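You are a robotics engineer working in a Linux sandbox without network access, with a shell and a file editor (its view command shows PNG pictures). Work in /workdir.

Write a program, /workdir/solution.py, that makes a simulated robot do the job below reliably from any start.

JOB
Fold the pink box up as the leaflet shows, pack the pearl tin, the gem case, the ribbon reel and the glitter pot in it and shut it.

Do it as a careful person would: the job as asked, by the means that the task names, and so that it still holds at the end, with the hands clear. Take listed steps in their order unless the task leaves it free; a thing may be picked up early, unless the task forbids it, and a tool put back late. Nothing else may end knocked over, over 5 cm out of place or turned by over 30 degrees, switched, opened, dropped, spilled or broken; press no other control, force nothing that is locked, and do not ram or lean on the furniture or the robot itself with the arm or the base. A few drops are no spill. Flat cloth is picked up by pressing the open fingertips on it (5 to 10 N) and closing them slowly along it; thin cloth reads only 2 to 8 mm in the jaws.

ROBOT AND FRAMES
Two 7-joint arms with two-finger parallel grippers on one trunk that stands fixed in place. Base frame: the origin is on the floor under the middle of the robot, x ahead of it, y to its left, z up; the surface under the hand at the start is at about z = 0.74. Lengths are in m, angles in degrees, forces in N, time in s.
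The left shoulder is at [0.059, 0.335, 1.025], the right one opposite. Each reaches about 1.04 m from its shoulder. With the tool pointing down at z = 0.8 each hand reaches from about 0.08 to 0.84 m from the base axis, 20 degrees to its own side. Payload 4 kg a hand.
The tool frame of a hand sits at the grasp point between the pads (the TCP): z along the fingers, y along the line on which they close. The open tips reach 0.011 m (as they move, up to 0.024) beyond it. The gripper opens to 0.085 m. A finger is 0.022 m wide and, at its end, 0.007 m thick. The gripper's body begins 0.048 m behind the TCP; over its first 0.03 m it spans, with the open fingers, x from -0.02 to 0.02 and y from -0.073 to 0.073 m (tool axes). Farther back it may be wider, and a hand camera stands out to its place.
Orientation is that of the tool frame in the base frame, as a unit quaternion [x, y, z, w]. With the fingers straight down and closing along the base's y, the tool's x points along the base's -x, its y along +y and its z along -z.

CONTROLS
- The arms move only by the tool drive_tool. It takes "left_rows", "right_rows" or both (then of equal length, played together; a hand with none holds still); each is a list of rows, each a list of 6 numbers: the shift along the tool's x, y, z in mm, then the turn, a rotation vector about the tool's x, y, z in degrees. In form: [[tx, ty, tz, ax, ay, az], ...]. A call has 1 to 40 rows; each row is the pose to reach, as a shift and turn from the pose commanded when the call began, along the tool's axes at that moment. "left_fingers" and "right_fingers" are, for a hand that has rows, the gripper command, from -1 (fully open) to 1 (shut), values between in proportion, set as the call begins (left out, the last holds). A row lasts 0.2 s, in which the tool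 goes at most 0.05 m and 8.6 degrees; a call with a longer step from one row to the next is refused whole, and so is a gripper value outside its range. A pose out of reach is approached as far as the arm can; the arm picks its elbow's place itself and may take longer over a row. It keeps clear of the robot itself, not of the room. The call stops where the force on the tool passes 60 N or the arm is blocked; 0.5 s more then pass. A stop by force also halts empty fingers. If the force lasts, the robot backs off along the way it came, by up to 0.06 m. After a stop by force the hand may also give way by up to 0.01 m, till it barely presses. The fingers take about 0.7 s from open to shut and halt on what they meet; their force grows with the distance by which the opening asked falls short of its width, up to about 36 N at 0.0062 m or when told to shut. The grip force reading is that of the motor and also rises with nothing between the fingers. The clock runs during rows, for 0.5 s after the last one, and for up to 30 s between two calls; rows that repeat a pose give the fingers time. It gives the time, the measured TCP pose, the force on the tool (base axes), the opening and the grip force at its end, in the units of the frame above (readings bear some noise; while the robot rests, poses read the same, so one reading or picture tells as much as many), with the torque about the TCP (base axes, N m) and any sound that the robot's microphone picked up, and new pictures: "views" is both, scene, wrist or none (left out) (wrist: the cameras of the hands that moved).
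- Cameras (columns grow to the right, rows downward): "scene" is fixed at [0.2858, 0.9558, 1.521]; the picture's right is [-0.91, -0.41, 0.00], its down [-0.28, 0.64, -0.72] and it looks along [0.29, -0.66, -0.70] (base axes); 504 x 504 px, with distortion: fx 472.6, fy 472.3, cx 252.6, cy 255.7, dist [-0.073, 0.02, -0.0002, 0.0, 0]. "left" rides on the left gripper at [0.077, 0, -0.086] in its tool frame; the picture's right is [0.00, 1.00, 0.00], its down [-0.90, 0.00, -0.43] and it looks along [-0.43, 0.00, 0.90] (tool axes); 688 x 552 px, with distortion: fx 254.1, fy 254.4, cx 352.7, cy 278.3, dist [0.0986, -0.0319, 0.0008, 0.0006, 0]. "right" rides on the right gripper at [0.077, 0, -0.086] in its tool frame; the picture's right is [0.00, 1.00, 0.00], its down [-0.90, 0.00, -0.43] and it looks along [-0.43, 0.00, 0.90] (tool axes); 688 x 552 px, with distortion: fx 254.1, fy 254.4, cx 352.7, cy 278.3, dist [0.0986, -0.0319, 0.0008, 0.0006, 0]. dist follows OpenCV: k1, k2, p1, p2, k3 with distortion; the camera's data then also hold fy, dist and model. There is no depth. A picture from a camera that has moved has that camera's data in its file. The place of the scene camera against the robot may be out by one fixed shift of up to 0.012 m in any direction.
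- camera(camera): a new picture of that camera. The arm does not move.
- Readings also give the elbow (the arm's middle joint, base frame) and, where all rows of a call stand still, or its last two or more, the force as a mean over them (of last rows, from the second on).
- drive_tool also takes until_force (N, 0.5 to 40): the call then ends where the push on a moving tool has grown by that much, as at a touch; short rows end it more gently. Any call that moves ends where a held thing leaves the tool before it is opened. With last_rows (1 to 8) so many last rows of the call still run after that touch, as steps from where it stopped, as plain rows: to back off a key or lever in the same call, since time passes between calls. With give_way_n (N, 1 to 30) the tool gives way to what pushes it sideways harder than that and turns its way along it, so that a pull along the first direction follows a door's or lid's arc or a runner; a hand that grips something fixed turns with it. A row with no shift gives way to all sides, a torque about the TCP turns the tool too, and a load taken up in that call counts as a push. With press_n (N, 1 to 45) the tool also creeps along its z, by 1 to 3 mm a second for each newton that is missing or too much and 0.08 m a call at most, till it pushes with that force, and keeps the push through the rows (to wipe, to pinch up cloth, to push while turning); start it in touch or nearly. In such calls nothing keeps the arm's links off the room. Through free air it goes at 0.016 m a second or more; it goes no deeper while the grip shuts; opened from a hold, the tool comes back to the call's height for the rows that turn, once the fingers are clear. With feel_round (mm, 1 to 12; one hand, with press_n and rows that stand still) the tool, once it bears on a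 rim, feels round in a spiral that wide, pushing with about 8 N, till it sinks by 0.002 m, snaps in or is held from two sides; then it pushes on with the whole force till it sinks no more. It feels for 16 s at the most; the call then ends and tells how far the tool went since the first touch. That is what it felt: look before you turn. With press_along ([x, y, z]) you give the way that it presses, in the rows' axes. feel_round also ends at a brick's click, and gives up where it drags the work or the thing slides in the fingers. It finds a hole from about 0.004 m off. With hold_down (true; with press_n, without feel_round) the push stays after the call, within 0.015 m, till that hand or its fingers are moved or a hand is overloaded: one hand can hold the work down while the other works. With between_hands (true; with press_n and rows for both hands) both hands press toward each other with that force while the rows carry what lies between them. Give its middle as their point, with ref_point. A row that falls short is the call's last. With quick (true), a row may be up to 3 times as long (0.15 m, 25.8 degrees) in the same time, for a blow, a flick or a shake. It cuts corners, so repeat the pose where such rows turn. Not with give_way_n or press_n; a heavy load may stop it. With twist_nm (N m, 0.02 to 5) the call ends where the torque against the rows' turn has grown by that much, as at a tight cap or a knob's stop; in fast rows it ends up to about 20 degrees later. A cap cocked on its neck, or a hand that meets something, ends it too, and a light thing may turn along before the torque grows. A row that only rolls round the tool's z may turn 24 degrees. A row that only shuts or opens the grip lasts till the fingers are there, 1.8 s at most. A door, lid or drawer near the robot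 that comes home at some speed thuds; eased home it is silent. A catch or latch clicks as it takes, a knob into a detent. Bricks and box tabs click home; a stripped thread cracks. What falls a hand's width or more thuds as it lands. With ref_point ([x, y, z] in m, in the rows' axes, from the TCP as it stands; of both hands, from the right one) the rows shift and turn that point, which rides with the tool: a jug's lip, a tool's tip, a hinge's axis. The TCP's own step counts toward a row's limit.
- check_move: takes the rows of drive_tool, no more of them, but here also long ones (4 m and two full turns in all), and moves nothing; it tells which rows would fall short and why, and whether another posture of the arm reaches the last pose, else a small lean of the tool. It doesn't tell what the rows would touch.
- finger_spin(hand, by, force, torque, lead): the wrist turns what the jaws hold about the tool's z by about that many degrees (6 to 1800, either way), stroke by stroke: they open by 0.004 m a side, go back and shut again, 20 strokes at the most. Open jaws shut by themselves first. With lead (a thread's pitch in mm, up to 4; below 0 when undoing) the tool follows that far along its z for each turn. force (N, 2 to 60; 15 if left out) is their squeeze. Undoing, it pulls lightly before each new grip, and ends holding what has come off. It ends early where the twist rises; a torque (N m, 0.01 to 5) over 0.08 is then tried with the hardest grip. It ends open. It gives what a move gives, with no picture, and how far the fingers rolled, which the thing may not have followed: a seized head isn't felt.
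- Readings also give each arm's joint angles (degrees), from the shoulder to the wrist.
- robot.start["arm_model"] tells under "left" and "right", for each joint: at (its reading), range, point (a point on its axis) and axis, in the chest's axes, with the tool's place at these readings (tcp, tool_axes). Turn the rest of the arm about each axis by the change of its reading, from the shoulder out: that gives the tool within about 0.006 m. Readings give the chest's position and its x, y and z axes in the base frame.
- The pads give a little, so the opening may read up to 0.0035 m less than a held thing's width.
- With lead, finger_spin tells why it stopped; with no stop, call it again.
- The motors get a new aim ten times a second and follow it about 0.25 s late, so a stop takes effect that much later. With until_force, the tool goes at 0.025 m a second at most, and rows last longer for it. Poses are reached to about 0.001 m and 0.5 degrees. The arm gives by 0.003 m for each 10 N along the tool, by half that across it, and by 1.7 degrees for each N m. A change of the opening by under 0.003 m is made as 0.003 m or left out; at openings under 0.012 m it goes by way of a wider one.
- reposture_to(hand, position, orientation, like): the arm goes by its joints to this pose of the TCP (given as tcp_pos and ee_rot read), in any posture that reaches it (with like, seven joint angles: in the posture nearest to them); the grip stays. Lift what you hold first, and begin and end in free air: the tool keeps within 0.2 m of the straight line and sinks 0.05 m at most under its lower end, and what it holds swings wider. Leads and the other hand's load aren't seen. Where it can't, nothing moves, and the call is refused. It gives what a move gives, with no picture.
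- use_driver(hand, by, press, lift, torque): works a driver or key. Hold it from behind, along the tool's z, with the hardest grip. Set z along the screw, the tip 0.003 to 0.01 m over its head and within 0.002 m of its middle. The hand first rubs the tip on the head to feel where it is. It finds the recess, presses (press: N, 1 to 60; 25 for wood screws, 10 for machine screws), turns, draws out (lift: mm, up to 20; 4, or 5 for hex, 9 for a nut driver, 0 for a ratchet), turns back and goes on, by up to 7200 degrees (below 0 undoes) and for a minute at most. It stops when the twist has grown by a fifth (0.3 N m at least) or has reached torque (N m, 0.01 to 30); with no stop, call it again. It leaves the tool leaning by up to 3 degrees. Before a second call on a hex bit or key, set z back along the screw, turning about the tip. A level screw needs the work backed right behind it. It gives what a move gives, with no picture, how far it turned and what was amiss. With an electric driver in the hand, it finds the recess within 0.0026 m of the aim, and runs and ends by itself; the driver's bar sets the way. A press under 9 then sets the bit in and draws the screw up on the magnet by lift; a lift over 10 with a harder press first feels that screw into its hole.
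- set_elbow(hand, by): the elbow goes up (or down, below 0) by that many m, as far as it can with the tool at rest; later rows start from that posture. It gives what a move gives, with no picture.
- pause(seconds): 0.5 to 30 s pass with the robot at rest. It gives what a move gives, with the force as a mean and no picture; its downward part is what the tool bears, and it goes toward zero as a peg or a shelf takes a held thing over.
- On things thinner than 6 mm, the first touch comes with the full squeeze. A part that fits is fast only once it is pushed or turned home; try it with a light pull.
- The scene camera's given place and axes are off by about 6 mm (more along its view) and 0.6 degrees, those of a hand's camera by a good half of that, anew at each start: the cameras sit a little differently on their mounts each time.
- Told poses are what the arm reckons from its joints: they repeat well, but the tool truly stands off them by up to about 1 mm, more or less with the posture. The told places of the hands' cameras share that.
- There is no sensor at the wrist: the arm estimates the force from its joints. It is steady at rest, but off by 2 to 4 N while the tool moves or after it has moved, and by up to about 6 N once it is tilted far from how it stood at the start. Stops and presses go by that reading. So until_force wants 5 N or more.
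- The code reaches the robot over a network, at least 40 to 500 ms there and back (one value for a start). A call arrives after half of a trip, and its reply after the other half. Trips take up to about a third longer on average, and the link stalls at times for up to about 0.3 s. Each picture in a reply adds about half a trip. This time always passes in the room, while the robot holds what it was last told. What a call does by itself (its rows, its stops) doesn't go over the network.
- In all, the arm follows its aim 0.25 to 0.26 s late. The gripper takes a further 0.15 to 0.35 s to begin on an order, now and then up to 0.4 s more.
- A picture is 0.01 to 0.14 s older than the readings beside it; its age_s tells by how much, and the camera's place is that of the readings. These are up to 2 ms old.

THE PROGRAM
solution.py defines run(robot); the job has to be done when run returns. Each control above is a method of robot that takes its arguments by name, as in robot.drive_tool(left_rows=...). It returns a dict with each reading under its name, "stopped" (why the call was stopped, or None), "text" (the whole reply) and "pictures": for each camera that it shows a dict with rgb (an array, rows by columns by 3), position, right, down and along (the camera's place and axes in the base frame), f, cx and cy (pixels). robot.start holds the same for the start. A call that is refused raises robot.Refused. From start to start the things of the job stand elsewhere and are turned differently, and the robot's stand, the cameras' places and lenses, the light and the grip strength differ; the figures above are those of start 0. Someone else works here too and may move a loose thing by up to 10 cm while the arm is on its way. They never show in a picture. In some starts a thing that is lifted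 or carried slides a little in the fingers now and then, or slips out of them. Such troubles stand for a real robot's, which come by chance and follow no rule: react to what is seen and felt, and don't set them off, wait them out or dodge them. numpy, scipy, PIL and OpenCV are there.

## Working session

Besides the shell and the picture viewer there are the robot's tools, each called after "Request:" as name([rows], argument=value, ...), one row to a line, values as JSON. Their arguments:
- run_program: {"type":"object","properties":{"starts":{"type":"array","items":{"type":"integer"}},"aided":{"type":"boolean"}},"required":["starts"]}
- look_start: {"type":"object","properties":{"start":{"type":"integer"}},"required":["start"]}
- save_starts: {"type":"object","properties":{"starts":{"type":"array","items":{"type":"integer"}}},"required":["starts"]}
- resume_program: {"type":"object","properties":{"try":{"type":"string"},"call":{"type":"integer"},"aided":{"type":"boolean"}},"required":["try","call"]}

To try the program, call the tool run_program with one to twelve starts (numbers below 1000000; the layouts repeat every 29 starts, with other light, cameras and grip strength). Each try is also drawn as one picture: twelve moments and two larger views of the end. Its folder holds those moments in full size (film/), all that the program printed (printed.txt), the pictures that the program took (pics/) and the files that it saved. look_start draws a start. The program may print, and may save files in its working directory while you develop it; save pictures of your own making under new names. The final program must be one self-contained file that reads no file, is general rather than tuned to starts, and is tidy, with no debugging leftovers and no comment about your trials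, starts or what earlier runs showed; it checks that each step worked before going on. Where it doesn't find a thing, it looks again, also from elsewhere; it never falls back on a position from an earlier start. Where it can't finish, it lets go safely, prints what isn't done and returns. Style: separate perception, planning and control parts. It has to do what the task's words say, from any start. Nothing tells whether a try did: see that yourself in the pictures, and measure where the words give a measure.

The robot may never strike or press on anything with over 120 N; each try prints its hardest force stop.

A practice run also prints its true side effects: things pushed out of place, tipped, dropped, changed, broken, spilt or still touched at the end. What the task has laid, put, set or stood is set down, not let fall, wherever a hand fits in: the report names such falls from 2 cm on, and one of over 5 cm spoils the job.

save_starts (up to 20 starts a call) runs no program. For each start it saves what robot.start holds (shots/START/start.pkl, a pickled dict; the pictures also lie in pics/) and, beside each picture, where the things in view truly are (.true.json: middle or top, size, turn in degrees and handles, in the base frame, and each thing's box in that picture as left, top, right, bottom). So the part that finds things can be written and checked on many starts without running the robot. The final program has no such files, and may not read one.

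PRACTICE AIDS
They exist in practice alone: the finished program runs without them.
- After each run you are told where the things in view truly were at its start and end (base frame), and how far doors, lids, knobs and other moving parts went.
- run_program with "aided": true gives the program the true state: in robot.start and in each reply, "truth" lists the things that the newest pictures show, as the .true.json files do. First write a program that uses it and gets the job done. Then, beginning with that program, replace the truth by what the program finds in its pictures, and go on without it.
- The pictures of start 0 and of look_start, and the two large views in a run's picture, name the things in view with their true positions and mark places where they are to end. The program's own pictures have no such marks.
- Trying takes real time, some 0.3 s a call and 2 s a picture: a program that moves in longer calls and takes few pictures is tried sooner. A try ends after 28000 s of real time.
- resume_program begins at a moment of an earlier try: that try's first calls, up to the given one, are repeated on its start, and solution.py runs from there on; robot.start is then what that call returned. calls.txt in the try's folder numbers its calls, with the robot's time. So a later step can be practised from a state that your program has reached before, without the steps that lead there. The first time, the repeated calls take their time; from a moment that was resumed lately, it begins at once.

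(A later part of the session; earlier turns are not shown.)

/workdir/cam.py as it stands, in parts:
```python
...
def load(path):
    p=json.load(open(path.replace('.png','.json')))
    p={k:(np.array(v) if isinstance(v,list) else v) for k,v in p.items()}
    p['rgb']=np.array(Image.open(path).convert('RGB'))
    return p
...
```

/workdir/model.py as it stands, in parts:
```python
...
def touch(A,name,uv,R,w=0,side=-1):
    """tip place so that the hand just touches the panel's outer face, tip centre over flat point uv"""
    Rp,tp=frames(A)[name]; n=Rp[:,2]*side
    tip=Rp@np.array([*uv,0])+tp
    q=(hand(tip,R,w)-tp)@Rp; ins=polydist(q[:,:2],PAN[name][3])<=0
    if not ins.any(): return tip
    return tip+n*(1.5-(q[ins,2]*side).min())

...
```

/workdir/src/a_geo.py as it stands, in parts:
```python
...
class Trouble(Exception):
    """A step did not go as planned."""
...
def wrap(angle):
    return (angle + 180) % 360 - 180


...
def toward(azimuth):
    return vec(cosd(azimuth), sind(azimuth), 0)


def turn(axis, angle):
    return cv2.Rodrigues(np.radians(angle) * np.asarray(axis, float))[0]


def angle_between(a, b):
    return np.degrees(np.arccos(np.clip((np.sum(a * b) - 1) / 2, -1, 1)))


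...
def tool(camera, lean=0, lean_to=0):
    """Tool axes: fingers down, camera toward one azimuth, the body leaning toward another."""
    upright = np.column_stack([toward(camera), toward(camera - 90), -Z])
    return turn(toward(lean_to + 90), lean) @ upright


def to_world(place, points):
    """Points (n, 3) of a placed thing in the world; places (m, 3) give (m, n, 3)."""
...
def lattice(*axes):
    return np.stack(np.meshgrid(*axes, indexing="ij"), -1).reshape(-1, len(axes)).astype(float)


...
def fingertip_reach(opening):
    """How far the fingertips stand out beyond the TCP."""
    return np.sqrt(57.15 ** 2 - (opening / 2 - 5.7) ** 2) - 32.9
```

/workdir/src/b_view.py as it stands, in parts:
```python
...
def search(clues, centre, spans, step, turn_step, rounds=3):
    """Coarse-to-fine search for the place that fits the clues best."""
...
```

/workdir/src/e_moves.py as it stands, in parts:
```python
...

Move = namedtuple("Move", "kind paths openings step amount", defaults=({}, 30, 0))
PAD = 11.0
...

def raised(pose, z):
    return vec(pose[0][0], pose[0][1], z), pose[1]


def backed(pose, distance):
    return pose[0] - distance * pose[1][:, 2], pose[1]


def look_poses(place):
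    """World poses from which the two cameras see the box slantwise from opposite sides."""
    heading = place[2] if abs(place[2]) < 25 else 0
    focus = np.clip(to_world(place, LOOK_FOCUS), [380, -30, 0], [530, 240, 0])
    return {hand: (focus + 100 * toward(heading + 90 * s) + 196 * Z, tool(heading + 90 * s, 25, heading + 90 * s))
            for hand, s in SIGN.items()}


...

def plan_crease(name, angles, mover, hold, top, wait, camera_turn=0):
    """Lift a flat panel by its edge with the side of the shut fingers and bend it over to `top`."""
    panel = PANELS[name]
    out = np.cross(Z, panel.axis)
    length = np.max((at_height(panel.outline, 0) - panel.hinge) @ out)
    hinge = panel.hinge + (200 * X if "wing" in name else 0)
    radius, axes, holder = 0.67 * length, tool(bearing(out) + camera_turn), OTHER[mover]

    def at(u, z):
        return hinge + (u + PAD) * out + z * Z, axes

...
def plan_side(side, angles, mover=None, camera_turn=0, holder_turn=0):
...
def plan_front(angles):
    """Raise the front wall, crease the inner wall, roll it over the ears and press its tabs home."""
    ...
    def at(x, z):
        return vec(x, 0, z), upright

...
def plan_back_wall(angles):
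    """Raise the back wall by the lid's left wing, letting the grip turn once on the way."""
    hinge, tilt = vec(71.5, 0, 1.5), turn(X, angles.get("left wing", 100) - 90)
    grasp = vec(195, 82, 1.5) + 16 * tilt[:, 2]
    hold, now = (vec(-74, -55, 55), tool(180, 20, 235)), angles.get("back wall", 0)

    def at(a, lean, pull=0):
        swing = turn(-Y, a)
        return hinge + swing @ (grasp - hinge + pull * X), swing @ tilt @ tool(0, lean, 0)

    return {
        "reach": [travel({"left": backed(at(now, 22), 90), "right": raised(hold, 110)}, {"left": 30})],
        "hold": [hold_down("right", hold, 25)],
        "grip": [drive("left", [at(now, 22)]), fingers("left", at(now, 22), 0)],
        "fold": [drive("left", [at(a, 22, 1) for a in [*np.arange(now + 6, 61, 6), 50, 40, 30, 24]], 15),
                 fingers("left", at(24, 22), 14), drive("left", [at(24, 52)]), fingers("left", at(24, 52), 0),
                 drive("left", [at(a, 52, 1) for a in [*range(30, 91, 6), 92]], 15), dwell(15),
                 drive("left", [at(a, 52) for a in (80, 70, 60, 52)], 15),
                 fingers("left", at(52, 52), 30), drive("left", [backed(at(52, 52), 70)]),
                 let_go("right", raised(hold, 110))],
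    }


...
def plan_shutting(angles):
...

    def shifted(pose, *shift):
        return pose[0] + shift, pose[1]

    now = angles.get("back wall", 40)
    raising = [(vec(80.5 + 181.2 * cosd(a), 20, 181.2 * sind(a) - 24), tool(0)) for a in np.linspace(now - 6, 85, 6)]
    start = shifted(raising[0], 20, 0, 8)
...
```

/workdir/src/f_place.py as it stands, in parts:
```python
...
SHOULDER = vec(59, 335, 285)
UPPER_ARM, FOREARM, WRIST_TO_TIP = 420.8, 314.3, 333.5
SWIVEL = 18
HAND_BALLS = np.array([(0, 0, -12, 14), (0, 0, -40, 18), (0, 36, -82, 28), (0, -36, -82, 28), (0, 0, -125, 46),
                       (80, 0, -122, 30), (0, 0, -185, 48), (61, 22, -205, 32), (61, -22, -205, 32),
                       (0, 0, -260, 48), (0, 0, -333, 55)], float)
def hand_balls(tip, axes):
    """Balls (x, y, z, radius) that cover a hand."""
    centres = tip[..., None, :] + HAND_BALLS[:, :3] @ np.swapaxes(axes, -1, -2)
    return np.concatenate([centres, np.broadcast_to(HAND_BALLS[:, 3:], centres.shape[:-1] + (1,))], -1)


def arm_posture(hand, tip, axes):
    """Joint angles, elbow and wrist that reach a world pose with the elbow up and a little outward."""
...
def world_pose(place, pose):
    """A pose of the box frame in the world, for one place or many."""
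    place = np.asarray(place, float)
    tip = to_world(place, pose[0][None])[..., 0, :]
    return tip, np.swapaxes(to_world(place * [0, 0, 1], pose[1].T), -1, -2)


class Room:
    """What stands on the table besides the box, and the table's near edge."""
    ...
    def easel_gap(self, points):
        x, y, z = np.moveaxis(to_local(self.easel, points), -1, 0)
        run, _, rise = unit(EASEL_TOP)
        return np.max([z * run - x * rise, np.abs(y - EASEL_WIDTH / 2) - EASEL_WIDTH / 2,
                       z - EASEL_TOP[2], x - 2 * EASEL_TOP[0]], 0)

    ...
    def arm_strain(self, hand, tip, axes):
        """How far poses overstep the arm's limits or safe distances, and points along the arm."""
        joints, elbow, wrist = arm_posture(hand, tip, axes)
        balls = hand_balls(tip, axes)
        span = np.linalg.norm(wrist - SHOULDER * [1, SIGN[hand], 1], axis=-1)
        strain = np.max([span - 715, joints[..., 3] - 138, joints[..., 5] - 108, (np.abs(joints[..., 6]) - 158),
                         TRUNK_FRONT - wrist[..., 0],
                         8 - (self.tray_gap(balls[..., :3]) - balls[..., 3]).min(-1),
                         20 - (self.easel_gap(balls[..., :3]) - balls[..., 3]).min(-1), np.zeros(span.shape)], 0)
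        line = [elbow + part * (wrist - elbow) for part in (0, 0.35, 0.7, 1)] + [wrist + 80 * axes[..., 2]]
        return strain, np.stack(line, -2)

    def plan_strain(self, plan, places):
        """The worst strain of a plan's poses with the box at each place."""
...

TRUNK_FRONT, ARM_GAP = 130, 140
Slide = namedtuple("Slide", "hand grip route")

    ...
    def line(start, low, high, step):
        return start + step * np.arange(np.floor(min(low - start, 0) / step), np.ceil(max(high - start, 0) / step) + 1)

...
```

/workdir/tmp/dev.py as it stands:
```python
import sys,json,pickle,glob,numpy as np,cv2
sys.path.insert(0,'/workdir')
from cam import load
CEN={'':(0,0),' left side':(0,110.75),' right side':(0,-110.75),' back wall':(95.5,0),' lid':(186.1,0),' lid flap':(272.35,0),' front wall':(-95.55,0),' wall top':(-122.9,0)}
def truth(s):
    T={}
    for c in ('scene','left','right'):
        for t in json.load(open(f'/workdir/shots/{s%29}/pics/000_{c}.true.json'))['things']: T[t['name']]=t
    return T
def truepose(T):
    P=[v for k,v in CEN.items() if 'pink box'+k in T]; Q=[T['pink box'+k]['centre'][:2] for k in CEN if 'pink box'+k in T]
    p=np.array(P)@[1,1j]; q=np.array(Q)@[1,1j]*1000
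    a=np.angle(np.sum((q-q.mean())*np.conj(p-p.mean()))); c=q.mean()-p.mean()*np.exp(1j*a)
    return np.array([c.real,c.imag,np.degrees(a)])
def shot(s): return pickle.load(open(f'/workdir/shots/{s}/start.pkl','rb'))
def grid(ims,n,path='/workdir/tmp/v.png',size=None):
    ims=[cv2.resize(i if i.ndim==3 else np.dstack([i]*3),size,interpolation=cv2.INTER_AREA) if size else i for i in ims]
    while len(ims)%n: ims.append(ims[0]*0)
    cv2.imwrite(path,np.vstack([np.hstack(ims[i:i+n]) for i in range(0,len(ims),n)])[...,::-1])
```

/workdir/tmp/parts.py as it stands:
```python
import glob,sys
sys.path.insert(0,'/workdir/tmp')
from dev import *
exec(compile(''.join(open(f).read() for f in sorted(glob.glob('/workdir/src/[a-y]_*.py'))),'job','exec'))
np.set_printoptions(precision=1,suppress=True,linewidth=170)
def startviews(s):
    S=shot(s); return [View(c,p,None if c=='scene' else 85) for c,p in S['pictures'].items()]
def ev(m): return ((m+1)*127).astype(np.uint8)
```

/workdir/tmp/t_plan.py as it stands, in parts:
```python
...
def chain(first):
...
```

```bash
cd /workdir; python3 - <<'E'
import re
s=open('src/e_moves.py').read()
old=s[s.index('Move = namedtuple'):s.index('def raised')]
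new='''Move = namedtuple("Move", "control paths options")
PAD = 11.0
SHUT_FINGERS = np.vstack([lattice([-PAD, PAD], [-5.3, 5.3], [0, -37]), lattice([-7, 7], [-12, 12], [-12, -41])])


def drive(hand, path, step=30, opening=None, **options):
    return Move("drive", {hand: path}, dict(options, step=step, openings={} if opening is None else {hand: opening}))


def drive_both(left, right, step):
    return Move("drive", {"left": left, "right": right}, {"step": step})


def travel(poses, openings=None):
    """From the looking poses through free air; the fingers are shut unless told otherwise."""
    return Move("travel", {hand: [pose] for hand, pose in poses.items()},
                {"openings": {**dict.fromkeys(poses, 0), **(openings or {})}})


def fingers(hand, pose, opening):
    return drive(hand, [pose] * 4, opening=opening)


def hold_down(hand, pose, force):
    return Move("hold_down", {hand: [pose]}, {"force": force})


def let_go(hand, pose):
    return Move("let_go", {hand: [pose]}, {})


def dwell(seconds):
    return Move("dwell", {}, {"seconds": seconds})


'''
s=s.replace(old,new)
old=s[s.index('def look_poses'):s.index('def plan_crease')]
s=s.replace(old,'')
open('src/e_moves.py','w').write(s)
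s=open('src/f_place.py').read()
s=s.replace('''TRUNK_FRONT, ARM_GAP = 130, 140
''','''def look_poses(room, place):
    """World poses from which the two cameras see the box slantwise from opposite sides."""
    heading = place[2] if abs(place[2]) < 25 else 0
    focus = np.clip(to_world(place, 55 * X), [380, -30, 0], [530, 240, 0])
    poses = {}
    for hand, s in SIGN.items():
        outward = heading + 90 * s
        tips = focus + 100 * toward(outward) + 196 * Z - lattice([0, 30, 60, 90], [0], [0])
        axes = tool(outward, 25, outward)
        gaps = room.easel_gap(hand_balls(tips, axes)[:, 0, :3])
        poses[hand] = (tips[np.argmax(np.minimum(gaps, 70))], axes)
    return poses


def park_pose(hand):
    return vec(360, 60 + 350 * SIGN[hand], 240), tool(60 * SIGN[hand])


def with_roll(hand, pose, roll):
    """The pose turned about the tool's own axis so that the last joint reads `roll`."""
    return pose[0], pose[1] @ turn(Z, SIGN[hand] * (roll - arm_posture(hand, *pose)[0][6]))


TRUNK_FRONT, ARM_GAP = 130, 140
''')
open('src/f_place.py','w').write(s)
E
cat > src/g_arms.py <<'E'


# ===================================================================================== control

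FULL_OPENING = 85.0


def subdivide(starts, paths, step):
    """Rows along paths that are played together, none longer than `step` or turning too far."""
    rows = {hand: [starts[hand]] for hand in paths}
    for vias in zip(*paths.values()):
        legs = [(rows[hand], rows[hand][-1], via) for hand, via in zip(paths, vias)]
        need = max(max(np.linalg.norm(b[0] - a[0]) / step, angle_between(a[1], b[1]) / (8 if step > 20 else 6))
                   for _, a, b in legs)
        count = max(int(np.ceil(need - 1e-3)), 1)
        for row, a, b in legs:
            swing = Rotation.from_matrix(b[1] @ a[1].T).as_rotvec()
            row += [(a[0] + part * (b[0] - a[0]), cv2.Rodrigues(part * swing)[0] @ a[1])
                    for part in np.arange(1, count + 1) / count]
    return {hand: row[1:] for hand, row in rows.items()}


class Arms:
    """Moves the hands through world poses and keeps the latest readings."""

    def __init__(self, robot):
        self.robot, self.reading, self.clicks = robot, dict(robot.start), 0
        self.opening = {hand: self.width(hand) for hand in HANDS}
        self.load = dict.fromkeys(HANDS, 0.0)
        self.aim = {hand: self.tcp(hand) for hand in HANDS}

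    def call(self, control, **arguments):
        try:
            reply = getattr(self.robot, control)(**arguments)
        except self.robot.Refused as refusal:
            raise Trouble(f"{control} was refused: {refusal}")
        self.reading.update(reply)
        self.clicks += sum(line.count("click") for line in reply["text"].splitlines() if "heard" in line)
        return reply

    def width(self, hand):
        return 1000 * self.reading[f"{hand}_grip_width"]

    def force(self, hand):
        return np.array(self.reading[f"{hand}_ft_force"], float)

    def joints(self, hand):
        return np.array(self.reading[f"{hand}_joint angles"], float)

    def tcp(self, hand):
        return (1000 * np.array(self.reading[f"{hand}_tcp_pos"], float) - TABLE,
                Rotation.from_quat(self.reading[f"{hand}_ee_rot"]).as_matrix())

    def reach(self, hand):
        return fingertip_reach(max(self.opening[hand], self.load[hand]))

    def pose(self, hand):
        return backed(self.tcp(hand), -self.reach(hand))

    def balls(self, hand):
        """Balls that cover a hand and its arm, as they stand."""
        balls, elbow = hand_balls(*self.pose(hand)), 1000 * np.array(self.reading[f"{hand}_elbow"], float) - TABLE
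        arm = np.vstack([np.linspace(elbow, end, 6) for end in (balls[-1, :3], SHOULDER * [1, SIGN[hand], 1])])
        return np.vstack([balls, np.c_[arm, np.full(len(arm), 60.0)]])

    def sync(self, *hands):
        """Take the measured poses for the commanded ones."""
        self.aim.update({hand: self.tcp(hand) for hand in hands})

    def relative(self, hand, poses):
        origin, axes = self.aim[hand]
        return [np.r_[(p - origin) @ axes, Rotation.from_matrix(axes.T @ r).as_rotvec(degrees=True)].tolist()
                for p, r in poses]

    def drive(self, paths, step=30, openings=None, **options):
        """Drive along the paths; True if the move ended early at a touch that was asked for."""
        self.opening.update(openings or {})
        options.update({f"{hand}_fingers": float(1 - 2 * min(opening / FULL_OPENING, 1))
                        for hand, opening in (openings or {}).items()})
        rows = {hand: [backed(pose, self.reach(hand)) for pose in path] for hand, path in paths.items()}
        for _ in range(20):
            rows = subdivide(self.aim, rows, step)
            turned = np.max([[angle_between(self.aim[hand][1], r) for _, r in row] for hand, row in rows.items()], 0)
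            count = min(40, np.argmax(np.r_[turned, 180] > 160))
            reply = self.call("drive_tool", **options,
                              **{f"{hand}_rows": self.relative(hand, row[:count]) for hand, row in rows.items()})
            self.aim.update({hand: row[count - 1] for hand, row in rows.items()})
            options = {key: value for key, value in options.items() if not key.endswith("fingers")}
            count = self.rows_done(reply, list(rows), count)
            if count is None:
                return True
            rows = {hand: row[count:] for hand, row in rows.items()}
            if not any(rows.values()):
                return False
        raise Trouble("a move makes no headway")

    def rows_done(self, reply, hands, count):
        """How many rows of a call need no repeating; None after a touch."""
        stop = reply["stopped"] or ""
        short = re.search(r"(\w+) hand out of reach.*row (\d+): .*short by ([\d.]+) m and ([\d.]+) deg", reply["text"])
        if stop:
            self.sync(*hands)
            if "as was asked" in stop:
                return None
            if "held thing left" in stop and not any(self.load[hand] for hand in hands):
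                return max(int(re.search(r"row (\d+)", stop)[1]) - 2, 0)
            raise Trouble(stop.split(";")[0])
        if short:
            self.sync(*hands)
            if float(short[3]) > 0.008 or float(short[4]) > 6:
                raise Trouble(short[0])
            return int(short[2])
        return count

    def take_posture(self, hand, pose):
        """Go to a pose close by in free air with the arm in its standard posture."""
        joints = arm_posture(hand, *pose)[0]
        tcp, axes = backed(pose, self.reach(hand))
        self.call("reposture_to", hand=hand, position=((tcp + TABLE) / 1000).tolist(),
                  orientation=Rotation.from_matrix(axes).as_quat().tolist(), like=joints.tolist())
        self.sync(hand)

    def off_posture(self, hand, pose):
        """Whether a pose close by needs a large roll, or the elbow has strayed."""
        joints, elbow, _ = arm_posture(hand, *pose)
        strayed = np.linalg.norm(1000 * np.array(self.reading[f"{hand}_elbow"]) - TABLE - elbow)
        return abs(joints[6] - self.joints(hand)[6]) > 60 or strayed > 70

    def travel(self, paths, openings=None):
        """Roll the hands where they are, high over the table, then go to the paths' ends."""
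        for hand, path in paths.items():
            ready = with_roll(hand, self.pose(hand), arm_posture(hand, *path[-1])[0][6])
            if self.off_posture(hand, ready):
                self.take_posture(hand, ready)
        self.drive(paths, 40, openings)
        self.sync(*paths)

    def come_back(self, poses):
        """Go to poses high over the table, and only there roll the hands."""
        self.drive({hand: [with_roll(hand, pose, np.clip(self.joints(hand)[6], -150, 150))]
                    for hand, pose in poses.items()}, 40, dict.fromkeys(poses, 0))
        for hand, pose in poses.items():
            if self.off_posture(hand, pose):
                self.take_posture(hand, pose)
        self.drive({hand: [pose] for hand, pose in poses.items()}, 40)
        self.sync(*poses)

    def hold_down(self, paths, force):
        """Set the fingertips down and keep them pressing."""
        (hand, (pose,)), = paths.items()
        self.drive(paths)
        self.drive({hand: [pose] * 4}, press_n=force, press_along=(-Z @ pose[1]).tolist(), hold_down=True)
        self.sync(hand)

    def let_go(self, paths):
        """End a press by rising straight up, then go on."""
        hand, = paths
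        self.sync(hand)
        pose = self.pose(hand)
        self.drive({hand: [raised(pose, pose[0][2] + 40)]}, 20)
        self.sync(hand)
        self.drive(paths)

    def dwell(self, _, seconds):
        if seconds:
            self.call("pause", seconds=seconds)

    def withdraw(self, height):
        """Open what grips, and draw both hands out along their fingers and up to a height."""
        for hand in HANDS:
            self.sync(hand)
            pose, self.load[hand] = self.pose(hand), 0.0
            if pose[0][2] < height - 5:
                if self.width(hand) > 1.5:
                    self.drive({hand: [pose] * 3}, openings={hand: max(self.width(hand) + 8, 20)})
                self.let_go({hand: [raised(backed(pose, 40), max(height, pose[0][2] + 40))]})
E
cat > build.py <<'E'
import glob,sys
files=sorted(glob.glob('/workdir/src/[a-y]_*.py'))
text=''.join(open(f).read() for f in files)
for extra in sys.argv[1:]: text+='\n\n'+open(extra).read()
compile(text,'solution.py','exec')
open('/workdir/solution.py','w').write(text)
print(len(text.splitlines()),'lines')
E
cat > tmp/z_check.py <<'E'
def run(robot):
    np.set_printoptions(precision=0,suppress=True,linewidth=170)
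    arms=Arms(robot); room=Room(vec(0,-900,0),vec(2000,0,0),0)
    t=arms.reading['time']
    P=look_poses(room,vec(450,150,0)); arms.come_back(P)
    for h in HANDS: print(h,arms.joints(h),arm_posture(h,*P[h])[0],arms.pose(h)[0]-P[h][0],arm_posture(h,*with_roll(h,P[h],20))[0][6])
    print(arms.reading['time'])
    plan=plan_front({}); place=vec(450,150,0)
    m=plan['reach'][0]; arms.travel({h:[world_pose(place,p) for p in v] for h,v in m.paths.items()},**m.options)
    for h in HANDS: print(h,arms.joints(h),arm_posture(h,*arms.pose(h))[0])
    print(arms.reading['time'])
    def rows(plan):
        last={}; out=[]
        for ph,moves in plan.items():
            if ph in('miss','withdraw'): continue
            for m in moves:
                for i in range(max([len(v) for v in m.paths.values()]+[0])):
                    now={**last,**{h:v[i] for h,v in m.paths.items()}}; last=now
                    if not out or any(np.linalg.norm(now[h][0]-out[-1][1][h][0])>38 or angle_between(now[h][1],out[-1][1][h][1])>12 for h in now): out.append((ph,now))
        return out
    R=rows(plan); print(len(R),[r[0][:2] for r in R])
    for x in(400,440,480):
      for y in(60,140,220):
        for d in(-20,-5,10):
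            place=vec(x,y,d)
            r=robot.check_move(**{f'{h}_rows':arms.relative(h,[backed(world_pose(place,p[h]),24) for _,p in R[:40]]) for h in HANDS})
            print(place,round(room.plan_strain(plan,place[None])[0]),r['text'].replace('\n',' | ').replace(' (1 is at the shoulder)','').replace('the arm would meet','meets').replace('degrees','d')[:260])
    p,R=arms.pose('right')
    r=robot.drive_tool(right_rows=[[0,0,0,0,0,a] for a in(-20,-40,-60,-80,-60,-40,-20,0)]); print(r['text'][:400])
E
python3 build.py tmp/z_check.py
```

```text
1168 lines
```

Request:
run_program(starts=[9], aided=true)

```text
start 9: the program ran to its end; ended at 60 s after 35 calls; force stops 0; side effects: none; picture: runs/058_start9/film.png
truly, at the start (base frame, m): pink box middle [0.382, 0.194, 0.741], turned -94.0 degrees; pearl tin middle [0.371, -0.152, 0.754], turned 153.0 degrees; pink box inside top [0.383, 0.194, 0.743], turned -94.0 degrees; gem case middle [0.296, -0.114, 0.754], turned 153.0 degrees; ribbon reel middle [0.409, -0.078, 0.754], turned 153.0 degrees; glitter pot middle [0.335, -0.039, 0.754], turned 153.0 degrees; pink box back wall middle [0.477, 0.187, 0.741], turned to -0.0 degrees (shut 90.0, open 0.0); pink box left back ear middle [0.484, 0.298, 0.741], turned to 0.0 degrees (shut 90.0, open 0.0); pink box lid middle [0.567, 0.181, 0.741], turned to 0.0 degrees (shut 90.0, open 0.0); pink box left lid wing middle [0.577, 0.281, 0.741], turned to 0.0 degrees (shut 90.0, open 0.0); pink box left side middle [0.389, 0.304, 0.741], turned to 0.0 degrees (shut 90.0, open 0.0); pink box right back ear middle [0.469, 0.077, 0.741], turned to 0.0 degrees (shut 90.0, open 0.0); pink box right lid wing middle [0.564, 0.081, 0.741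], turned to 0.0 degrees (shut 90.0, open 0.0); pink box lid flap middle [0.653, 0.175, 0.741], turned to 0.0 degrees (shut 90.0, open 0.0); pink box right side middle [0.374, 0.083, 0.741], turned to 0.0 degrees (shut 90.0, open 0.0); supplies tray middle [0.353, -0.096, 0.745], turned 153.0 degrees
truly, at the end (base frame, m): pink box middle [0.382, 0.194, 0.741], turned -94.0 degrees; pearl tin middle [0.371, -0.152, 0.754], turned 153.0 degrees; pink box inside top [0.383, 0.194, 0.743], turned -94.0 degrees; gem case middle [0.296, -0.114, 0.754], turned 153.0 degrees; ribbon reel middle [0.409, -0.078, 0.754], turned 153.0 degrees; glitter pot middle [0.335, -0.039, 0.754], turned 153.0 degrees; pink box back wall middle [0.477, 0.187, 0.741], turned to -0.0 degrees (shut 90.0, open 0.0); pink box wall top middle [0.259, 0.202, 0.741], turned to -0.0 degrees (shut 90.0, open 0.0); pink box inner wall middle [0.232, 0.204, 0.741], turned to 0.0 degrees (shut 90.0, open 0.0); pink box front wall middle [0.286, 0.2, 0.741], turned to -0.0 degrees (shut 90.0, open 0.0); pink box lid middle [0.567, 0.181, 0.741], turned to 0.0 degrees (shut 90.0, open 0.0); pink box right front ear middle [0.277, 0.09, 0.741], turned to -0.0 degrees (shut 90.0, open 0.0); pink box right back ear middle [0.469, 0.077, 0.741], turned to 0.0 degrees (shut 90.0, open 0.0); pink box right lid wing middle [0.564, 0.081, 0.741], turned to 0.0 degrees (shut 90.0, open 0.0); pink box left back ear middle [0.484, 0.298, 0.741], turned to 0.0 degrees (shut 90.0, open 0.0); pink box left lid wing middle [0.577, 0.281, 0.741], turned to 0.0 degrees (shut 90.0, open 0.0)
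truly, parts that move: pink box back wall turns from 90 (shut) to 0 (open) degrees: -0 at the start, -0 to -0 on the way, -0 at the end; pink box left back ear turns from 90 (shut) to 0 (open) degrees: 0 at the start, 0 to 0 on the way, 0 at the end; pink box lid turns from 90 (shut) to 0 (open) degrees: 0 at the start, 0 to 0 on the way, 0 at the end; pink box left lid wing turns from 90 (shut) to 0 (open) degrees: 0 at the start, 0 to 0 on the way, 0 at the end; pink box left side turns from 90 (shut) to 0 (open) degrees: 0 at the start, 0 to 0 on the way, 0 at the end; pink box right back ear turns from 90 (shut) to 0 (open) degrees: 0 at the start, 0 to 0 on the way, 0 at the end; pink box right lid wing turns from 90 (shut) to 0 (open) degrees: 0 at the start, 0 to 0 on the way, 0 at the end; pink box lid flap turns from 90 (shut) to 0 (open) degrees: 0 at the start, 0 to 0 on the way, 0 at the end
y; short by 0.002 m and 3.0 d; another posture of the arm reaches the last pose)
[400.  60.  10.] 116 right hand would fall short: row 8, 9, 10, 16, 17, 18 (row 8: joint 4 at its end; short by 0.01 m and 17.0 d; another posture of the arm reaches the last pose)
[400. 140. -20.] 153 every row is in reach
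[400. 140.  -5.] 149 right hand would fall short: row 16 (row 16: meets the robot's body; short by 0.006 m and 2.0 d; another posture of the arm reaches the last pose)
[400. 140.  10.] 116 every row is in reach
[400. 220. -20.] 153 right hand would fall short: row 8, 9, 10, 16, 17, 18, 19 (row 8: meets the other arm; short by 0.02 m and 37.0 d; another posture of the arm reaches the last pose)
[400. 220.  -5.] 149 every row is in reach
[400. 220.  10.] 116 every row is in reach
[440.  60. -20.] 113 every row is in reach
[440.  60.  -5.] 109 every row is in reach
[440.  60.  10.] 76 right hand would fall short: row 8, 9, 10, 16, 17 (row 8: joint 4 at its end; short by 0.009 m and 15.0 d; another posture of the arm reaches the last pose)
[440. 140. -20.] 113 every row is in reach
[440. 140.  -5.] 109 every row is in reach
[440. 140.  10.] 76 every row is in reach
[440. 220. -20.] 113 right hand would fall short: row 8, 9, 16, 17, 18 (row 8: meets the other arm; short by 0.014 m and 24.0 d; another posture of the arm reaches the last pose)
[440. 220.  -5.] 109 every row is in reach
[440. 220.  10.] 76 every row is in reach
[480.  60. -20.] 73 every row is in reach
[480.  60.  -5.] 69 every row is in reach
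[480.  60.  10.] 36 right hand would fall short: row 8, 9, 16, 21, 22, 23, 24, 25 (row 8: joint 4 at its end; short by 0.007 m and 11.0 d; another posture of the arm reaches the last pose)
[480. 140. -20.] 73 every row is in reach
[480. 140.  -5.] 69 every row is in reach
[480. 140.  10.] 36 every row is in reach
[480. 220. -20.] 73 right hand would fall short: row 7, 8, 16, 17 (row 7: meets the other arm; short by 0.003 m and 5.0 d; another posture of the arm reaches the last pose)
[480. 220.  -5.] 69 every row is in reach
[480. 220.  10.] 36 every row is in reach
time: 59.7
left_tcp_pos: [0.4993, 0.1693, 0.8608]
left_ee_rot: [0.972, -0.001, -0.168, 0.166]
left_ft_force: [-1.2, 2.9, 0.2]
left_ft_torque: [-0.29, -0.3, 0.13]
left_grip_width: 0.0
left_grasp_force: 24.3
left_joint angles: [-11.0, 48.8, -31.6, 82.2, 0.1, 68.5, -14.1]
left_elbow: [0.3671, 0.396, 1.3049]
right_tcp_pos: [0.255, 0.1502, 0.8654]
right_ee_rot: [-0.001, 1.0, 0.0, -0.002]
right_ft_force
```

```bash
cd /workdir; head -12 runs/058_start9/printed.txt | cut -c1-260; cat > tmp/t_terms.py <<'E'
exec(open('/workdir/tmp/parts.py').read())
def terms(plan,place):
    W={}; last={}
    def note(k,v,tag):
        if k not in W or v>W[k][0]: W[k]=(round(float(v)),tag)
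    for ph,moves in plan.items():
        for m in moves:
            for hand,path in m.paths.items():
                for pose in path:
                    tip,axes=world_pose(place,pose); j,e,w=arm_posture(hand,tip,axes); h=hand[0]
                    note(h+'span',np.linalg.norm(w-SHOULDER*[1,SIGN[hand],1]),ph); note(h+'q4',j[3],ph); note(h+'q6',j[5],ph); note(h+'q7',abs(j[6]),ph); note(h+'-wx',-w[0],ph)
                    last[hand]=np.stack([e+p*(w-e) for p in np.linspace(0,1,6)]+[w+80*axes[:,2],w+160*axes[:,2]])
                    if len(last)==2: note('-gap',-np.linalg.norm(last['left'][:,None]-last['right'],axis=-1).min(),ph)
    return ' '.join(f'{k}={v[0]}{v[1][:2]}' for k,v in W.items())
if __name__=='__main__':
  for p in((450,175,-4),(400,140,-5),(400,220,-20),(440,60,10),(480,220,-20),(480,60,10)): print(p,terms(plan_front({}),vec(*p)))
  p=vec(450,175,-4)
  for ph,moves in plan_front({}).items():
    for m in moves:
        for hand,path in m.paths.items():
            for pose in path[::3]+path[-1:]:
                if ph in('grip','crease','roll','miss'): j,e,w=arm_posture(hand,*world_pose(p,pose)); print(ph,hand[0],np.round(j),np.round(w),np.round(e))
E
python3 tmp/t_terms.py
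```

```text
left [-31.  30. -35.  96. -10.  59. -85.] [-31.  29. -35.  96. -10.  59. -86.] [-0.  0.  0.] 20.000000000000014
right [  10.   36.  -30.   84.   -4.   50. -121.] [  11.   35.  -30.   84.   -5.   50. -121.] [0. 0. 0.] 19.999999999999982
29.1
left [-11.  49. -32.  82.   0.  69. -14.] [ -7.  47. -25.  83.  -6.  69. -10.]
right [ 51.  42. -30.  86.  23.  58.  94.] [ 52.  41. -27.  86.  21.  58.  96.]
48.2
25 ['re', 'ho', 'fe', 'li', 'li', 'li', 'li', 'gr', 'gr', 'cr', 'cr', 'cr', 'cr', 'cr', 'ro', 'ro', 'ro', 'ro', 'ro', 'ro', 'ro', 'lo', 'lo', 'le', 'le']
[400.  60. -20.] 153 every row is in reach
[400.  60.  -5.] 149 right hand would fall short: row 8, 16 (row 8: meets the robot's body; short by 0.002 m and 3.0 d; another posture of the arm reaches the last pose)
[400.  60.  10.] 116 right hand would fall short: row 8, 9, 10, 16, 17, 18 (row 8: joint 4 at its end; short by 0.01 m and 17.0 d; another posture of the arm reaches the last pose)
[400. 140. -20.] 153 every row is in reach
[400. 140.  -5.] 149 right hand would fall short: row 16 (row 16: meets the robot's body; short by 0.006 m and 2.0 d; another posture of the arm reaches the last pose)
(450, 175, -4) lspan=562re lq4=124lo lq6=71lo lq7=56le l-wx=-401le rspan=596li rq4=119mi rq6=64ro rq7=99li r-wx=-33ro -gap=-175cr
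(400, 140, -5) lspan=520lo lq4=133lo lq6=65re lq7=54le l-wx=-355lo rspan=546li rq4=123mi rq6=67ro rq7=92li r-wx=19ro -gap=-175cr
(400, 220, -20) lspan=536lo lq4=117lo lq6=73re lq7=46le l-wx=-423le rspan=660mi rq4=91cr rq6=76ro rq7=80li r-wx=23ro -gap=-175cr
(440, 60, 10) lspan=536re lq4=138lo lq6=59re lq7=54le l-wx=-330lo rspan=539cr rq4=156mi rq6=79ro rq7=114ro r-wx=-54ro -gap=-175cr
(480, 220, -20) lspan=615re lq4=102lo lq6=84lo lq7=51le l-wx=-503le rspan=682li rq4=86mi rq6=78mi rq7=89li r-wx=-57ro -gap=-145li
(480, 60, 10) lspan=574re lq4=131lo lq6=64lo lq7=64le l-wx=-370lo rspan=574cr rq4=154mi rq6=78ro rq7=118li r-wx=-94ro -gap=-175cr
grip r [ 73.  48. -24. 114. 105.  59. -82.] [ 59.  74. 283.] [150. -33. 564.]
grip r [ 68.  50. -24. 114. 110.  58. -83.] [ 99.  71. 273.] [180. -37. 557.]
grip r [ 68.  50. -24. 114. 110.  58. -83.] [ 99.  71. 273.] [180. -37. 557.]
grip r [ 67.  51. -23. 113. 112.  57. -83.] [108.  76. 265.] [186. -33. 549.]
grip r [ 67.  51. -23. 113. 112.  57. -83.] [108.  76. 265.] [186. -33. 549.]
grip r [ 67.  51. -23. 113. 112.  57. -83.] [108.  76. 265.] [186. -33. 549.]
miss r [ 67.  51. -23. 113. 112.  57. -83.] [108.  76. 265.] [186. -33. 549.]
miss r [ 67.  51. -23. 113. 112.  57. -83.] [108.  76. 265.] [186. -33. 549.]
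miss r [ 67.  51. -23. 113. 112.  57. -83.] [108.  76. 265.] [186. -33. 549.]
miss r [ 71.  44. -27. 119. 103.  60. -82.] [ 61.  49. 309.] [153. -60. 589.]
miss r [ 57.  45. -25.  78.  20.  61.   0.] [241. 190. 434.] [219. -86. 584.]
crease r [ 54.  44. -26. 111. 102.  32. -71.] [192.  70. 321.] [232. -96. 585.]
crease r [ 35.  50. -24.  91. -17.  31.  48.] [403.  55. 333.] [ 325. -152.  555.]
crease r [ 32.  51. -23.  84. -20.  40.  50.] [444.  52. 342.] [ 337. -160.  548.]
crease r [ 32.  51. -23.  84. -20.  40.  50.] [444.  52. 342.] [ 337. -160.  548.]
crease r [ 32.  51. -23.  84. -20.  40.  50.] [444.  52. 342.] [ 337. -160.  548.]
crease r [ 32.  51. -23.  84. -20.  40.  50.] [444.  52. 342.] [ 337. -160.  548.]
crease r [ 28.  47. -25.  84. -18.  46.  49.] [460.  28. 389.] [ 329. -190.  574.]
crease r [ 28.  47. -25.  84. -18.  46.  49.] [460.  28. 389.] [ 329. -190.  574.]
roll r [ 53.  35. -31. 105.  64.  36. -37.] [182.  84. 414.] [ 205. -143.  630.]
roll r [ 78.  53. -23. 110.  98.  64. -80.] [ 33.  95. 253.] [128.  -4. 536.]
roll r [ 74.  55. -22. 110. 103.  62. -81.] [ 68.  92. 243.] [155.  -6. 528.]
roll r [ 67.  51. -23. 111. 105.  60. -76.] [114.  89. 270.] [188. -34. 549.]
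roll r [ 65.  51. -23. 110. 107.  59. -75.] [130.  88. 270.] [199. -39. 549.]
roll r [ 62.  51. -24. 110. 107.  56. -73.] [148.  87. 275.] [211. -48. 552.]
roll r [ 54.  48. -25. 107. 100.  39. -65.] [207.  83. 303.] [241. -83. 568.]
roll r [ 42.  47. -25.  98.  45.  21.  -8.] [320.  75. 334.] [ 289. -129.  571.]
roll r [ 39.  49. -24.  94.  18.  24.  18.] [361.  72. 334.] [ 306. -137.  563.]
roll r [ 38.  49. -24.  92.  16.  25.  21.] [374.  71. 337.] [ 310. -140.  561.]
roll r [ 38.  49. -24.  92.  16.  25.  21.] [374.  71. 337.] [ 310. -140.  561.]
roll r [ 38.  49. -24.  92.  16.  25.  21.] [374.  71. 337.] [ 310. -140.  561.]
```

```bash
cd /workdir; python3 - <<'E'
s=open('src/g_arms.py').read()
old=s[s.index('    def take_posture'):s.index('    def hold_down')]
new='''    def roll_angle(self, hand):
        """What the last joint would read here with the arm in its standard posture."""
        measured = self.joints(hand)[6]
        return measured + wrap(arm_posture(hand, *self.pose(hand))[0][6] - measured)

    def roll_for(self, poses):
        """Roll the hands where they are, as the poses will need it, and put strayed elbows back."""
        turns = {hand: SIGN[hand] * (np.clip(arm_posture(hand, *pose)[0][6], -160, 160) - self.roll_angle(hand))
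                 for hand, pose in poses.items()}
        most = max(abs(angle) for angle in turns.values())
        calls = int(np.ceil(most / 170)) if most > 30 else 0
        for _ in range(calls):
            count = int(np.ceil(most / calls / 22))
            self.call("drive_tool", **{f"{hand}_rows": [[0, 0, 0, 0, 0, float(angle * (i + 1) / count / calls)]
                                                        for i in range(count)] for hand, angle in turns.items()})
        self.sync(*poses)
        for hand in poses:
            joints, elbow, _ = arm_posture(hand, *self.pose(hand))
            joints[6] = self.roll_angle(hand)
            if np.linalg.norm(self.elbow(hand) - elbow) > 60:
                tcp, axes = self.tcp(hand)
                self.call("reposture_to", hand=hand, position=((tcp + TABLE) / 1000).tolist(),
                          orientation=Rotation.from_matrix(axes).as_quat().tolist(), like=joints.tolist())
                self.sync(hand)

    def travel(self, paths, openings=None):
        """From high over the table to the paths' ends."""
        self.roll_for({hand: path[-1] for hand, path in paths.items()})
        self.drive(paths, 40, openings)
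        self.sync(*paths)

    def come_back(self, poses):
        """Go to poses high over the table, and only there roll the hands."""
        self.drive({hand: [with_roll(hand, pose, np.clip(self.roll_angle(hand), -150, 150))]
                    for hand, pose in poses.items()}, 40, dict.fromkeys(poses, 0))
        self.travel({hand: [pose] for hand, pose in poses.items()})

'''
s=s.replace(old,new)
s=s.replace('''    def tcp(self, hand):''','''    def elbow(self, hand):
        return 1000 * np.array(self.reading[f"{hand}_elbow"], float) - TABLE

    def tcp(self, hand):''')
s=s.replace('''hand_balls(*self.pose(hand)), 1000 * np.array(self.reading[f"{hand}_elbow"], float) - TABLE''','''hand_balls(*self.pose(hand)), self.elbow(hand)''')
open('src/g_arms.py','w').write(s)
s=open('src/f_place.py').read()
s=s.replace('TRUNK_FRONT, ARM_GAP = 130, 140\n','')
s=s.replace('SWIVEL = 18\n','SWIVEL = 18\nTRUNK_FRONT, ARM_GAP = 25, 140\n')
s=s.replace('(np.abs(joints[..., 6]) - 158)','np.abs(joints[..., 6]) - 166')
s=s.replace('''        line = [elbow + part * (wrist - elbow) for part in (0, 0.35, 0.7, 1)] + [wrist + 80 * axes[..., 2]]
''','''        shoulder = SHOULDER * [1, SIGN[hand], 1]
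        line = [elbow + part * (end - elbow) for end in (shoulder, wrist) for part in (0.3, 0.65, 1)]
        line += [elbow, wrist + 80 * axes[..., 2]]
''')
open('src/f_place.py','w').write(s)
E
cat > tmp/t_t2.py <<'E'
exec(open('/workdir/tmp/t_terms.py').read().split("if __name__")[0])
exec(open('/workdir/tmp/t_plan.py').read().split("if __name__")[0])
room=Room(vec(0,-900,0),vec(2000,0,0),0)
C=[('side1',plan_side('left',{}),{})]+chain('left')
for n,pl,A in C:
    print(n,terms(pl,vec(445,170,-4)))
xs=np.arange(340,600,30); ys=np.arange(0,300,40)
for d in(-15,-5,5,15):
    P=lattice(xs,ys,[d]); S=np.array([room.plan_strain(pl,P) for n,pl,A in C])
    print('dir',d,'ys',ys)
    for i,x in enumerate(xs): print(x,' '.join(f"{S[:,i*len(ys)+j].max():3.0f}{C[S[:,i*len(ys)+j].argmax()][0][:3] if S[:,i*len(ys)+j].max()>0 else '':3s}" for j in range(len(ys))))
E
python3 tmp/t_t2.py
```

```text
side1 lspan=424re lq4=116li lq6=46fo lq7=131fo l-wx=-450fo rspan=563fo rq4=85ho rq6=46re rq7=151ho r-wx=-437re -gap=-137fo
side2 rspan=584fo rq4=92fe rq6=59fo rq7=159fe r-wx=-434wi lspan=420fo lq4=116ho lq6=39fo lq7=102fo l-wx=-453fo -gap=-137fo
lfe lspan=369fo lq4=136fo lq6=40fo lq7=155fo l-wx=-339fo rspan=575fo rq4=82ho rq6=47fo rq7=148ho r-wx=-462fo -gap=-145fo
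rfe rspan=570fo rq4=99fo rq6=60fo rq7=174fo r-wx=-327fo lspan=444re lq4=111ho lq6=42re lq7=101re l-wx=-478re -gap=-145fo
front lspan=557lo lq4=125lo lq6=71re lq7=56le l-wx=-396le rspan=589li rq4=120mi rq6=64ro rq7=99li r-wx=-28ro -gap=-175cr
lbe lspan=522re lq4=109fo lq6=55re lq7=128fo l-wx=-481fo rspan=544fo rq4=89ho rq6=43re rq7=155ho r-wx=-412fo -gap=-144fo
rbe rspan=668fo rq4=71fo rq6=75fo rq7=155fo r-wx=-471fo lspan=397re lq4=121ho lq6=37fo lq7=103ho l-wx=-428re -gap=-144fo
lw lspan=615re lq4=72fe lq6=67re lq7=111fo l-wx=-649fo rspan=705re rq4=39ho rq6=73re rq7=131re r-wx=-637fo -gap=-136fo
rw rspan=722fo rq4=47fe rq6=83fo rq7=134fo r-wx=-634re lspan=613re lq4=72ho lq6=62fo lq7=98re l-wx=-652re -gap=-136fo
flap lspan=740re lq4=48fo lq6=98re lq7=21fo l-wx=-702fo rspan=628re rq4=67ho rq6=49fo rq7=163ho r-wx=-492fo -gap=-118re
bw lspan=770re lq4=140fo lq6=121fo lq7=140fo l-wx=-289fo rspan=458re rq4=107ho rq6=31fo rq7=83fo r-wx=-296fo -gap=-176fo
pack rspan=692pe rq4=74gl rq6=80pe rq7=72gl r-wx=-411gl
shut lspan=707re lq4=91sw lq6=119le lq7=110sw l-wx=-517sw rspan=617pr rq4=127sw rq6=67tu rq7=139re r-wx=-285sw -gap=-135le
dir -15 ys [  0  40  80 120 160 200 240 280]
340 110fro 110fro 110fro 110fro 110fro 110fro 110fro 110fro
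370  80fro  80fro  80fro  80fro  80fro  80fro  80fro  80fro
400  96bw   76bw   58bw   50fro  50fro  50fro  50fro  50fro
430 121bw  102bw   84bw   68bw   54bw   42bw   43shu  55pac
460 147bw  128bw  111bw   96bw   82bw   70bw   60bw   71pac
490 173bw  155bw  138bw  123bw  110bw   99bw   89bw   88pac
520 199bw  182bw  166bw  151bw  138bw  127bw  118bw  110bw 
550 226bw  209bw  193bw  179bw  167bw  156bw  147bw  140bw 
580 253bw  236bw  221bw  207bw  195bw  185bw  176bw  169bw 
dir -5 ys [  0  40  80 120 160 200 240 280]
340 104fro 104fro 104fro 104fro 104fro 104fro 104fro 104fro
370  74fro  74fro  74fro  74fro  74fro  74fro  74fro  74fro
400  74bw   57bw   44fro  44fro  44fro  44fro  44fro  44fro
430 100bw   84bw   69bw   56bw   44bw   35bw   35rw   62rw 
460 127bw  111bw   97bw   84bw   73bw   64bw   58rw   84rw 
490 154bw  138bw  124bw  112bw  102bw   93bw   87bw  107rw 
520 181bw  166bw  153bw  141bw  131bw  122bw  116bw  130rw 
550 208bw  194bw  181bw  169bw  160bw  152bw  145bw  153rw 
580 236bw  222bw  209bw  198bw  189bw  181bw  175bw  177rw 
dir 5 ys [  0  40  80 120 160 200 240 280]
340  85fro  85fro  85fro  85fro  85fro  85fro  85fro  85fro
370  55fro  55fro  55fro  55fro  55fro  55fro  55fro  55fro
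400  46bw   32bw   25fro  25fro  25fro  25fro  45rw   73rw 
430  74bw   60bw   47bw   37bw   29bw   41rw   67rw   94rw 
460 101bw   88bw   76bw   66bw   58bw   64rw   89rw  116rw 
490 129bw  116bw  105bw   95bw   87bw   87rw  112rw  138rw 
520 157bw  144bw  133bw  124bw  117bw  111rw  135rw  161rw 
550 185bw  173bw  162bw  153bw  146bw  141bw  159rw  184rw 
580 213bw  201bw  191bw  182bw  175bw  170bw  183rw  207rw 
dir 15 ys [  0  40  80 120 160 200 240 280]
340  54fro  54fro  54fro  54fro  54fro  54fro  54fro  64rw 
370  36fro  29fro  24fro  24fro  24fro  25rw   54rw   84rw 
400  36fro  30fro  21fro  13lfe  20rw   47rw   75rw  104rw 
430  41bw   30bw   21bw   18rw   43rw   69rw   96rw  124rw 
460  70bw   59bw   50bw   43bw   66rw   91rw  118rw  145rw 
490  98bw   87bw   79bw   72bw   90rw  114rw  140rw  167rw 
520 126bw  116bw  108bw  101bw  114rw  138rw  163rw  189rw 
550 155bw  145bw  137bw  131bw  138rw  161rw  186rw  211rw 
580 184bw  174bw  166bw  160bw  163rw  186rw  209rw  234rw 
```

```bash
cd /workdir; sed -i 's/TRUNK_FRONT, ARM_GAP = 25, 140/TRUNK_FRONT, ARM_GAP = 5, 140/' src/f_place.py; python3 - <<'E'
s=open('src/e_moves.py').read()
s=s.replace('''        "reach": [travel({"left": backed(at(now, 22), 90), "right": raised(hold, 110)}, {"left": 30})],''','''        "reach": [travel({"left": shifted(at(now, 22), *(70 * turn(-Y, now) @ tilt[:, 2])), "right": raised(hold, 110)},
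                         {"left": 30})],''')
s=s.replace('''    def shifted(pose, *shift):
        return pose[0] + shift, pose[1]

''','')
s=s.replace('''def backed(pose, distance):''','''def shifted(pose, *shift):
    return pose[0] + shift, pose[1]


def backed(pose, distance):''')
open('src/e_moves.py','w').write(s)
E
cat > tmp/t_t3.py <<'E'
exec(open('/workdir/tmp/t_plan.py').read().split("if __name__")[0])
room=Room(vec(0,-900,0),vec(2000,0,0),0)
TRUNK_FRONT=-500; ARM_GAP=400
for p in((400,220,-20),(440,220,-20),(480,220,-20),(400,220,-5),(440,140,-20),(450,175,-4)): print(p,400-2*room.plan_strain(plan_front({}),vec(*p)[None]))
C=chain('left')
for n,pl,A in C: print(n,400-2*room.plan_strain(pl,vec(400,170,-8)[None]))
E
python3 tmp/t_t3.py; grep -h "^##\|box" runs/046_start9/printed.txt runs/050_start9/printed.txt runs/056_start9/printed.txt | cut -c1-150 | head -12
```

```text
(400, 220, -20) [67.7]
(440, 220, -20) [85.]
(480, 220, -20) [71.9]
(400, 220, -5) [127.1]
(440, 140, -20) [129.3]
(450, 175, -4) [172.3]
side2 [167.9]
lfe [165.]
rfe [165.]
front [151.4]
lbe [163.3]
rbe [163.3]
lw [158.1]
rw [158.1]
flap [144.2]
bw [178.6]
pack [400.]
shut [128.]
## carried FW=89 LS=89 RS=89 WT=87 IW=92 LFE=90 LBE=-10 RBE=-9 ([0.4, 0.14], -8.0, 0) F [-1  2  0] [-1 -1 -1]
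## over FW=89 LS=92 RS=89 WT=87 IW=92 LFE=90 LBE=162 RBE=-9 ([0.4, 0.141], -8.0, 0) F [ 0 -1  1] [-5 -7 25]
## free FW=89 LS=92 RS=89 WT=87 IW=92 LFE=90 LBE=96 RBE=-9 ([0.401, 0.142], -8.0, 0) F [-1  2  1] [-4 -5 24]
## over FW=89 LS=92 RS=92 WT=87 IW=92 LFE=90 LBE=96 RBE=164 ([0.4, 0.141], -8.0, 0) F [-3  2 24] [ 1 -1 -2]
## free FW=89 LS=92 RS=92 WT=87 IW=92 LFE=90 LBE=96 RBE=98 ([0.401, 0.141], -8.0, 0) F [-3  2 24] [ 1 -1  0]
## lift LS=92 RS=92 IW=92 LBE=96 RBE=98 LW=33 ([0.402, 0.143], -8.0, 0) F [ 0 13  3] [-12  -8  34]
## over LS=92 RS=92 IW=92 LBE=96 RBE=98 LW=101 ([0.403, 0.143], -8.0, 0) F [-1  4  4] [-11  -8  33]
## free LS=91 RS=92 IW=92 LBE=96 RBE=98 LW=50 ([0.403, 0.143], -8.0, 0) F [0 1 1] [-11  -8  33]
## lift LS=91 RS=92 LBE=96 RBE=98 LW=50 RW=32 ([0.404, 0.143], -8.0, 0) F [-10   6  34] [ -3 -14   0]
## over LS=91 RS=92 IW=92 LBE=96 RBE=98 LW=50 RW=95 ([0.404, 0.143], -8.0, 0) F [-10   6  34] [-2 -7  1]
## free LS=91 RS=92 IW=92 LBE=96 RBE=98 LW=50 RW=47 ([0.404, 0.143], -8.0, 0) F [-10   6  34] [ 0 -2 -1]
## lift LS=91 RS=91 IW=92 LBE=96 RBE=98 LW=50 RW=47 FL=45 ([0.406, 0.145], -8.0, 0) F [6 0 3] [-10  -9  34]
```

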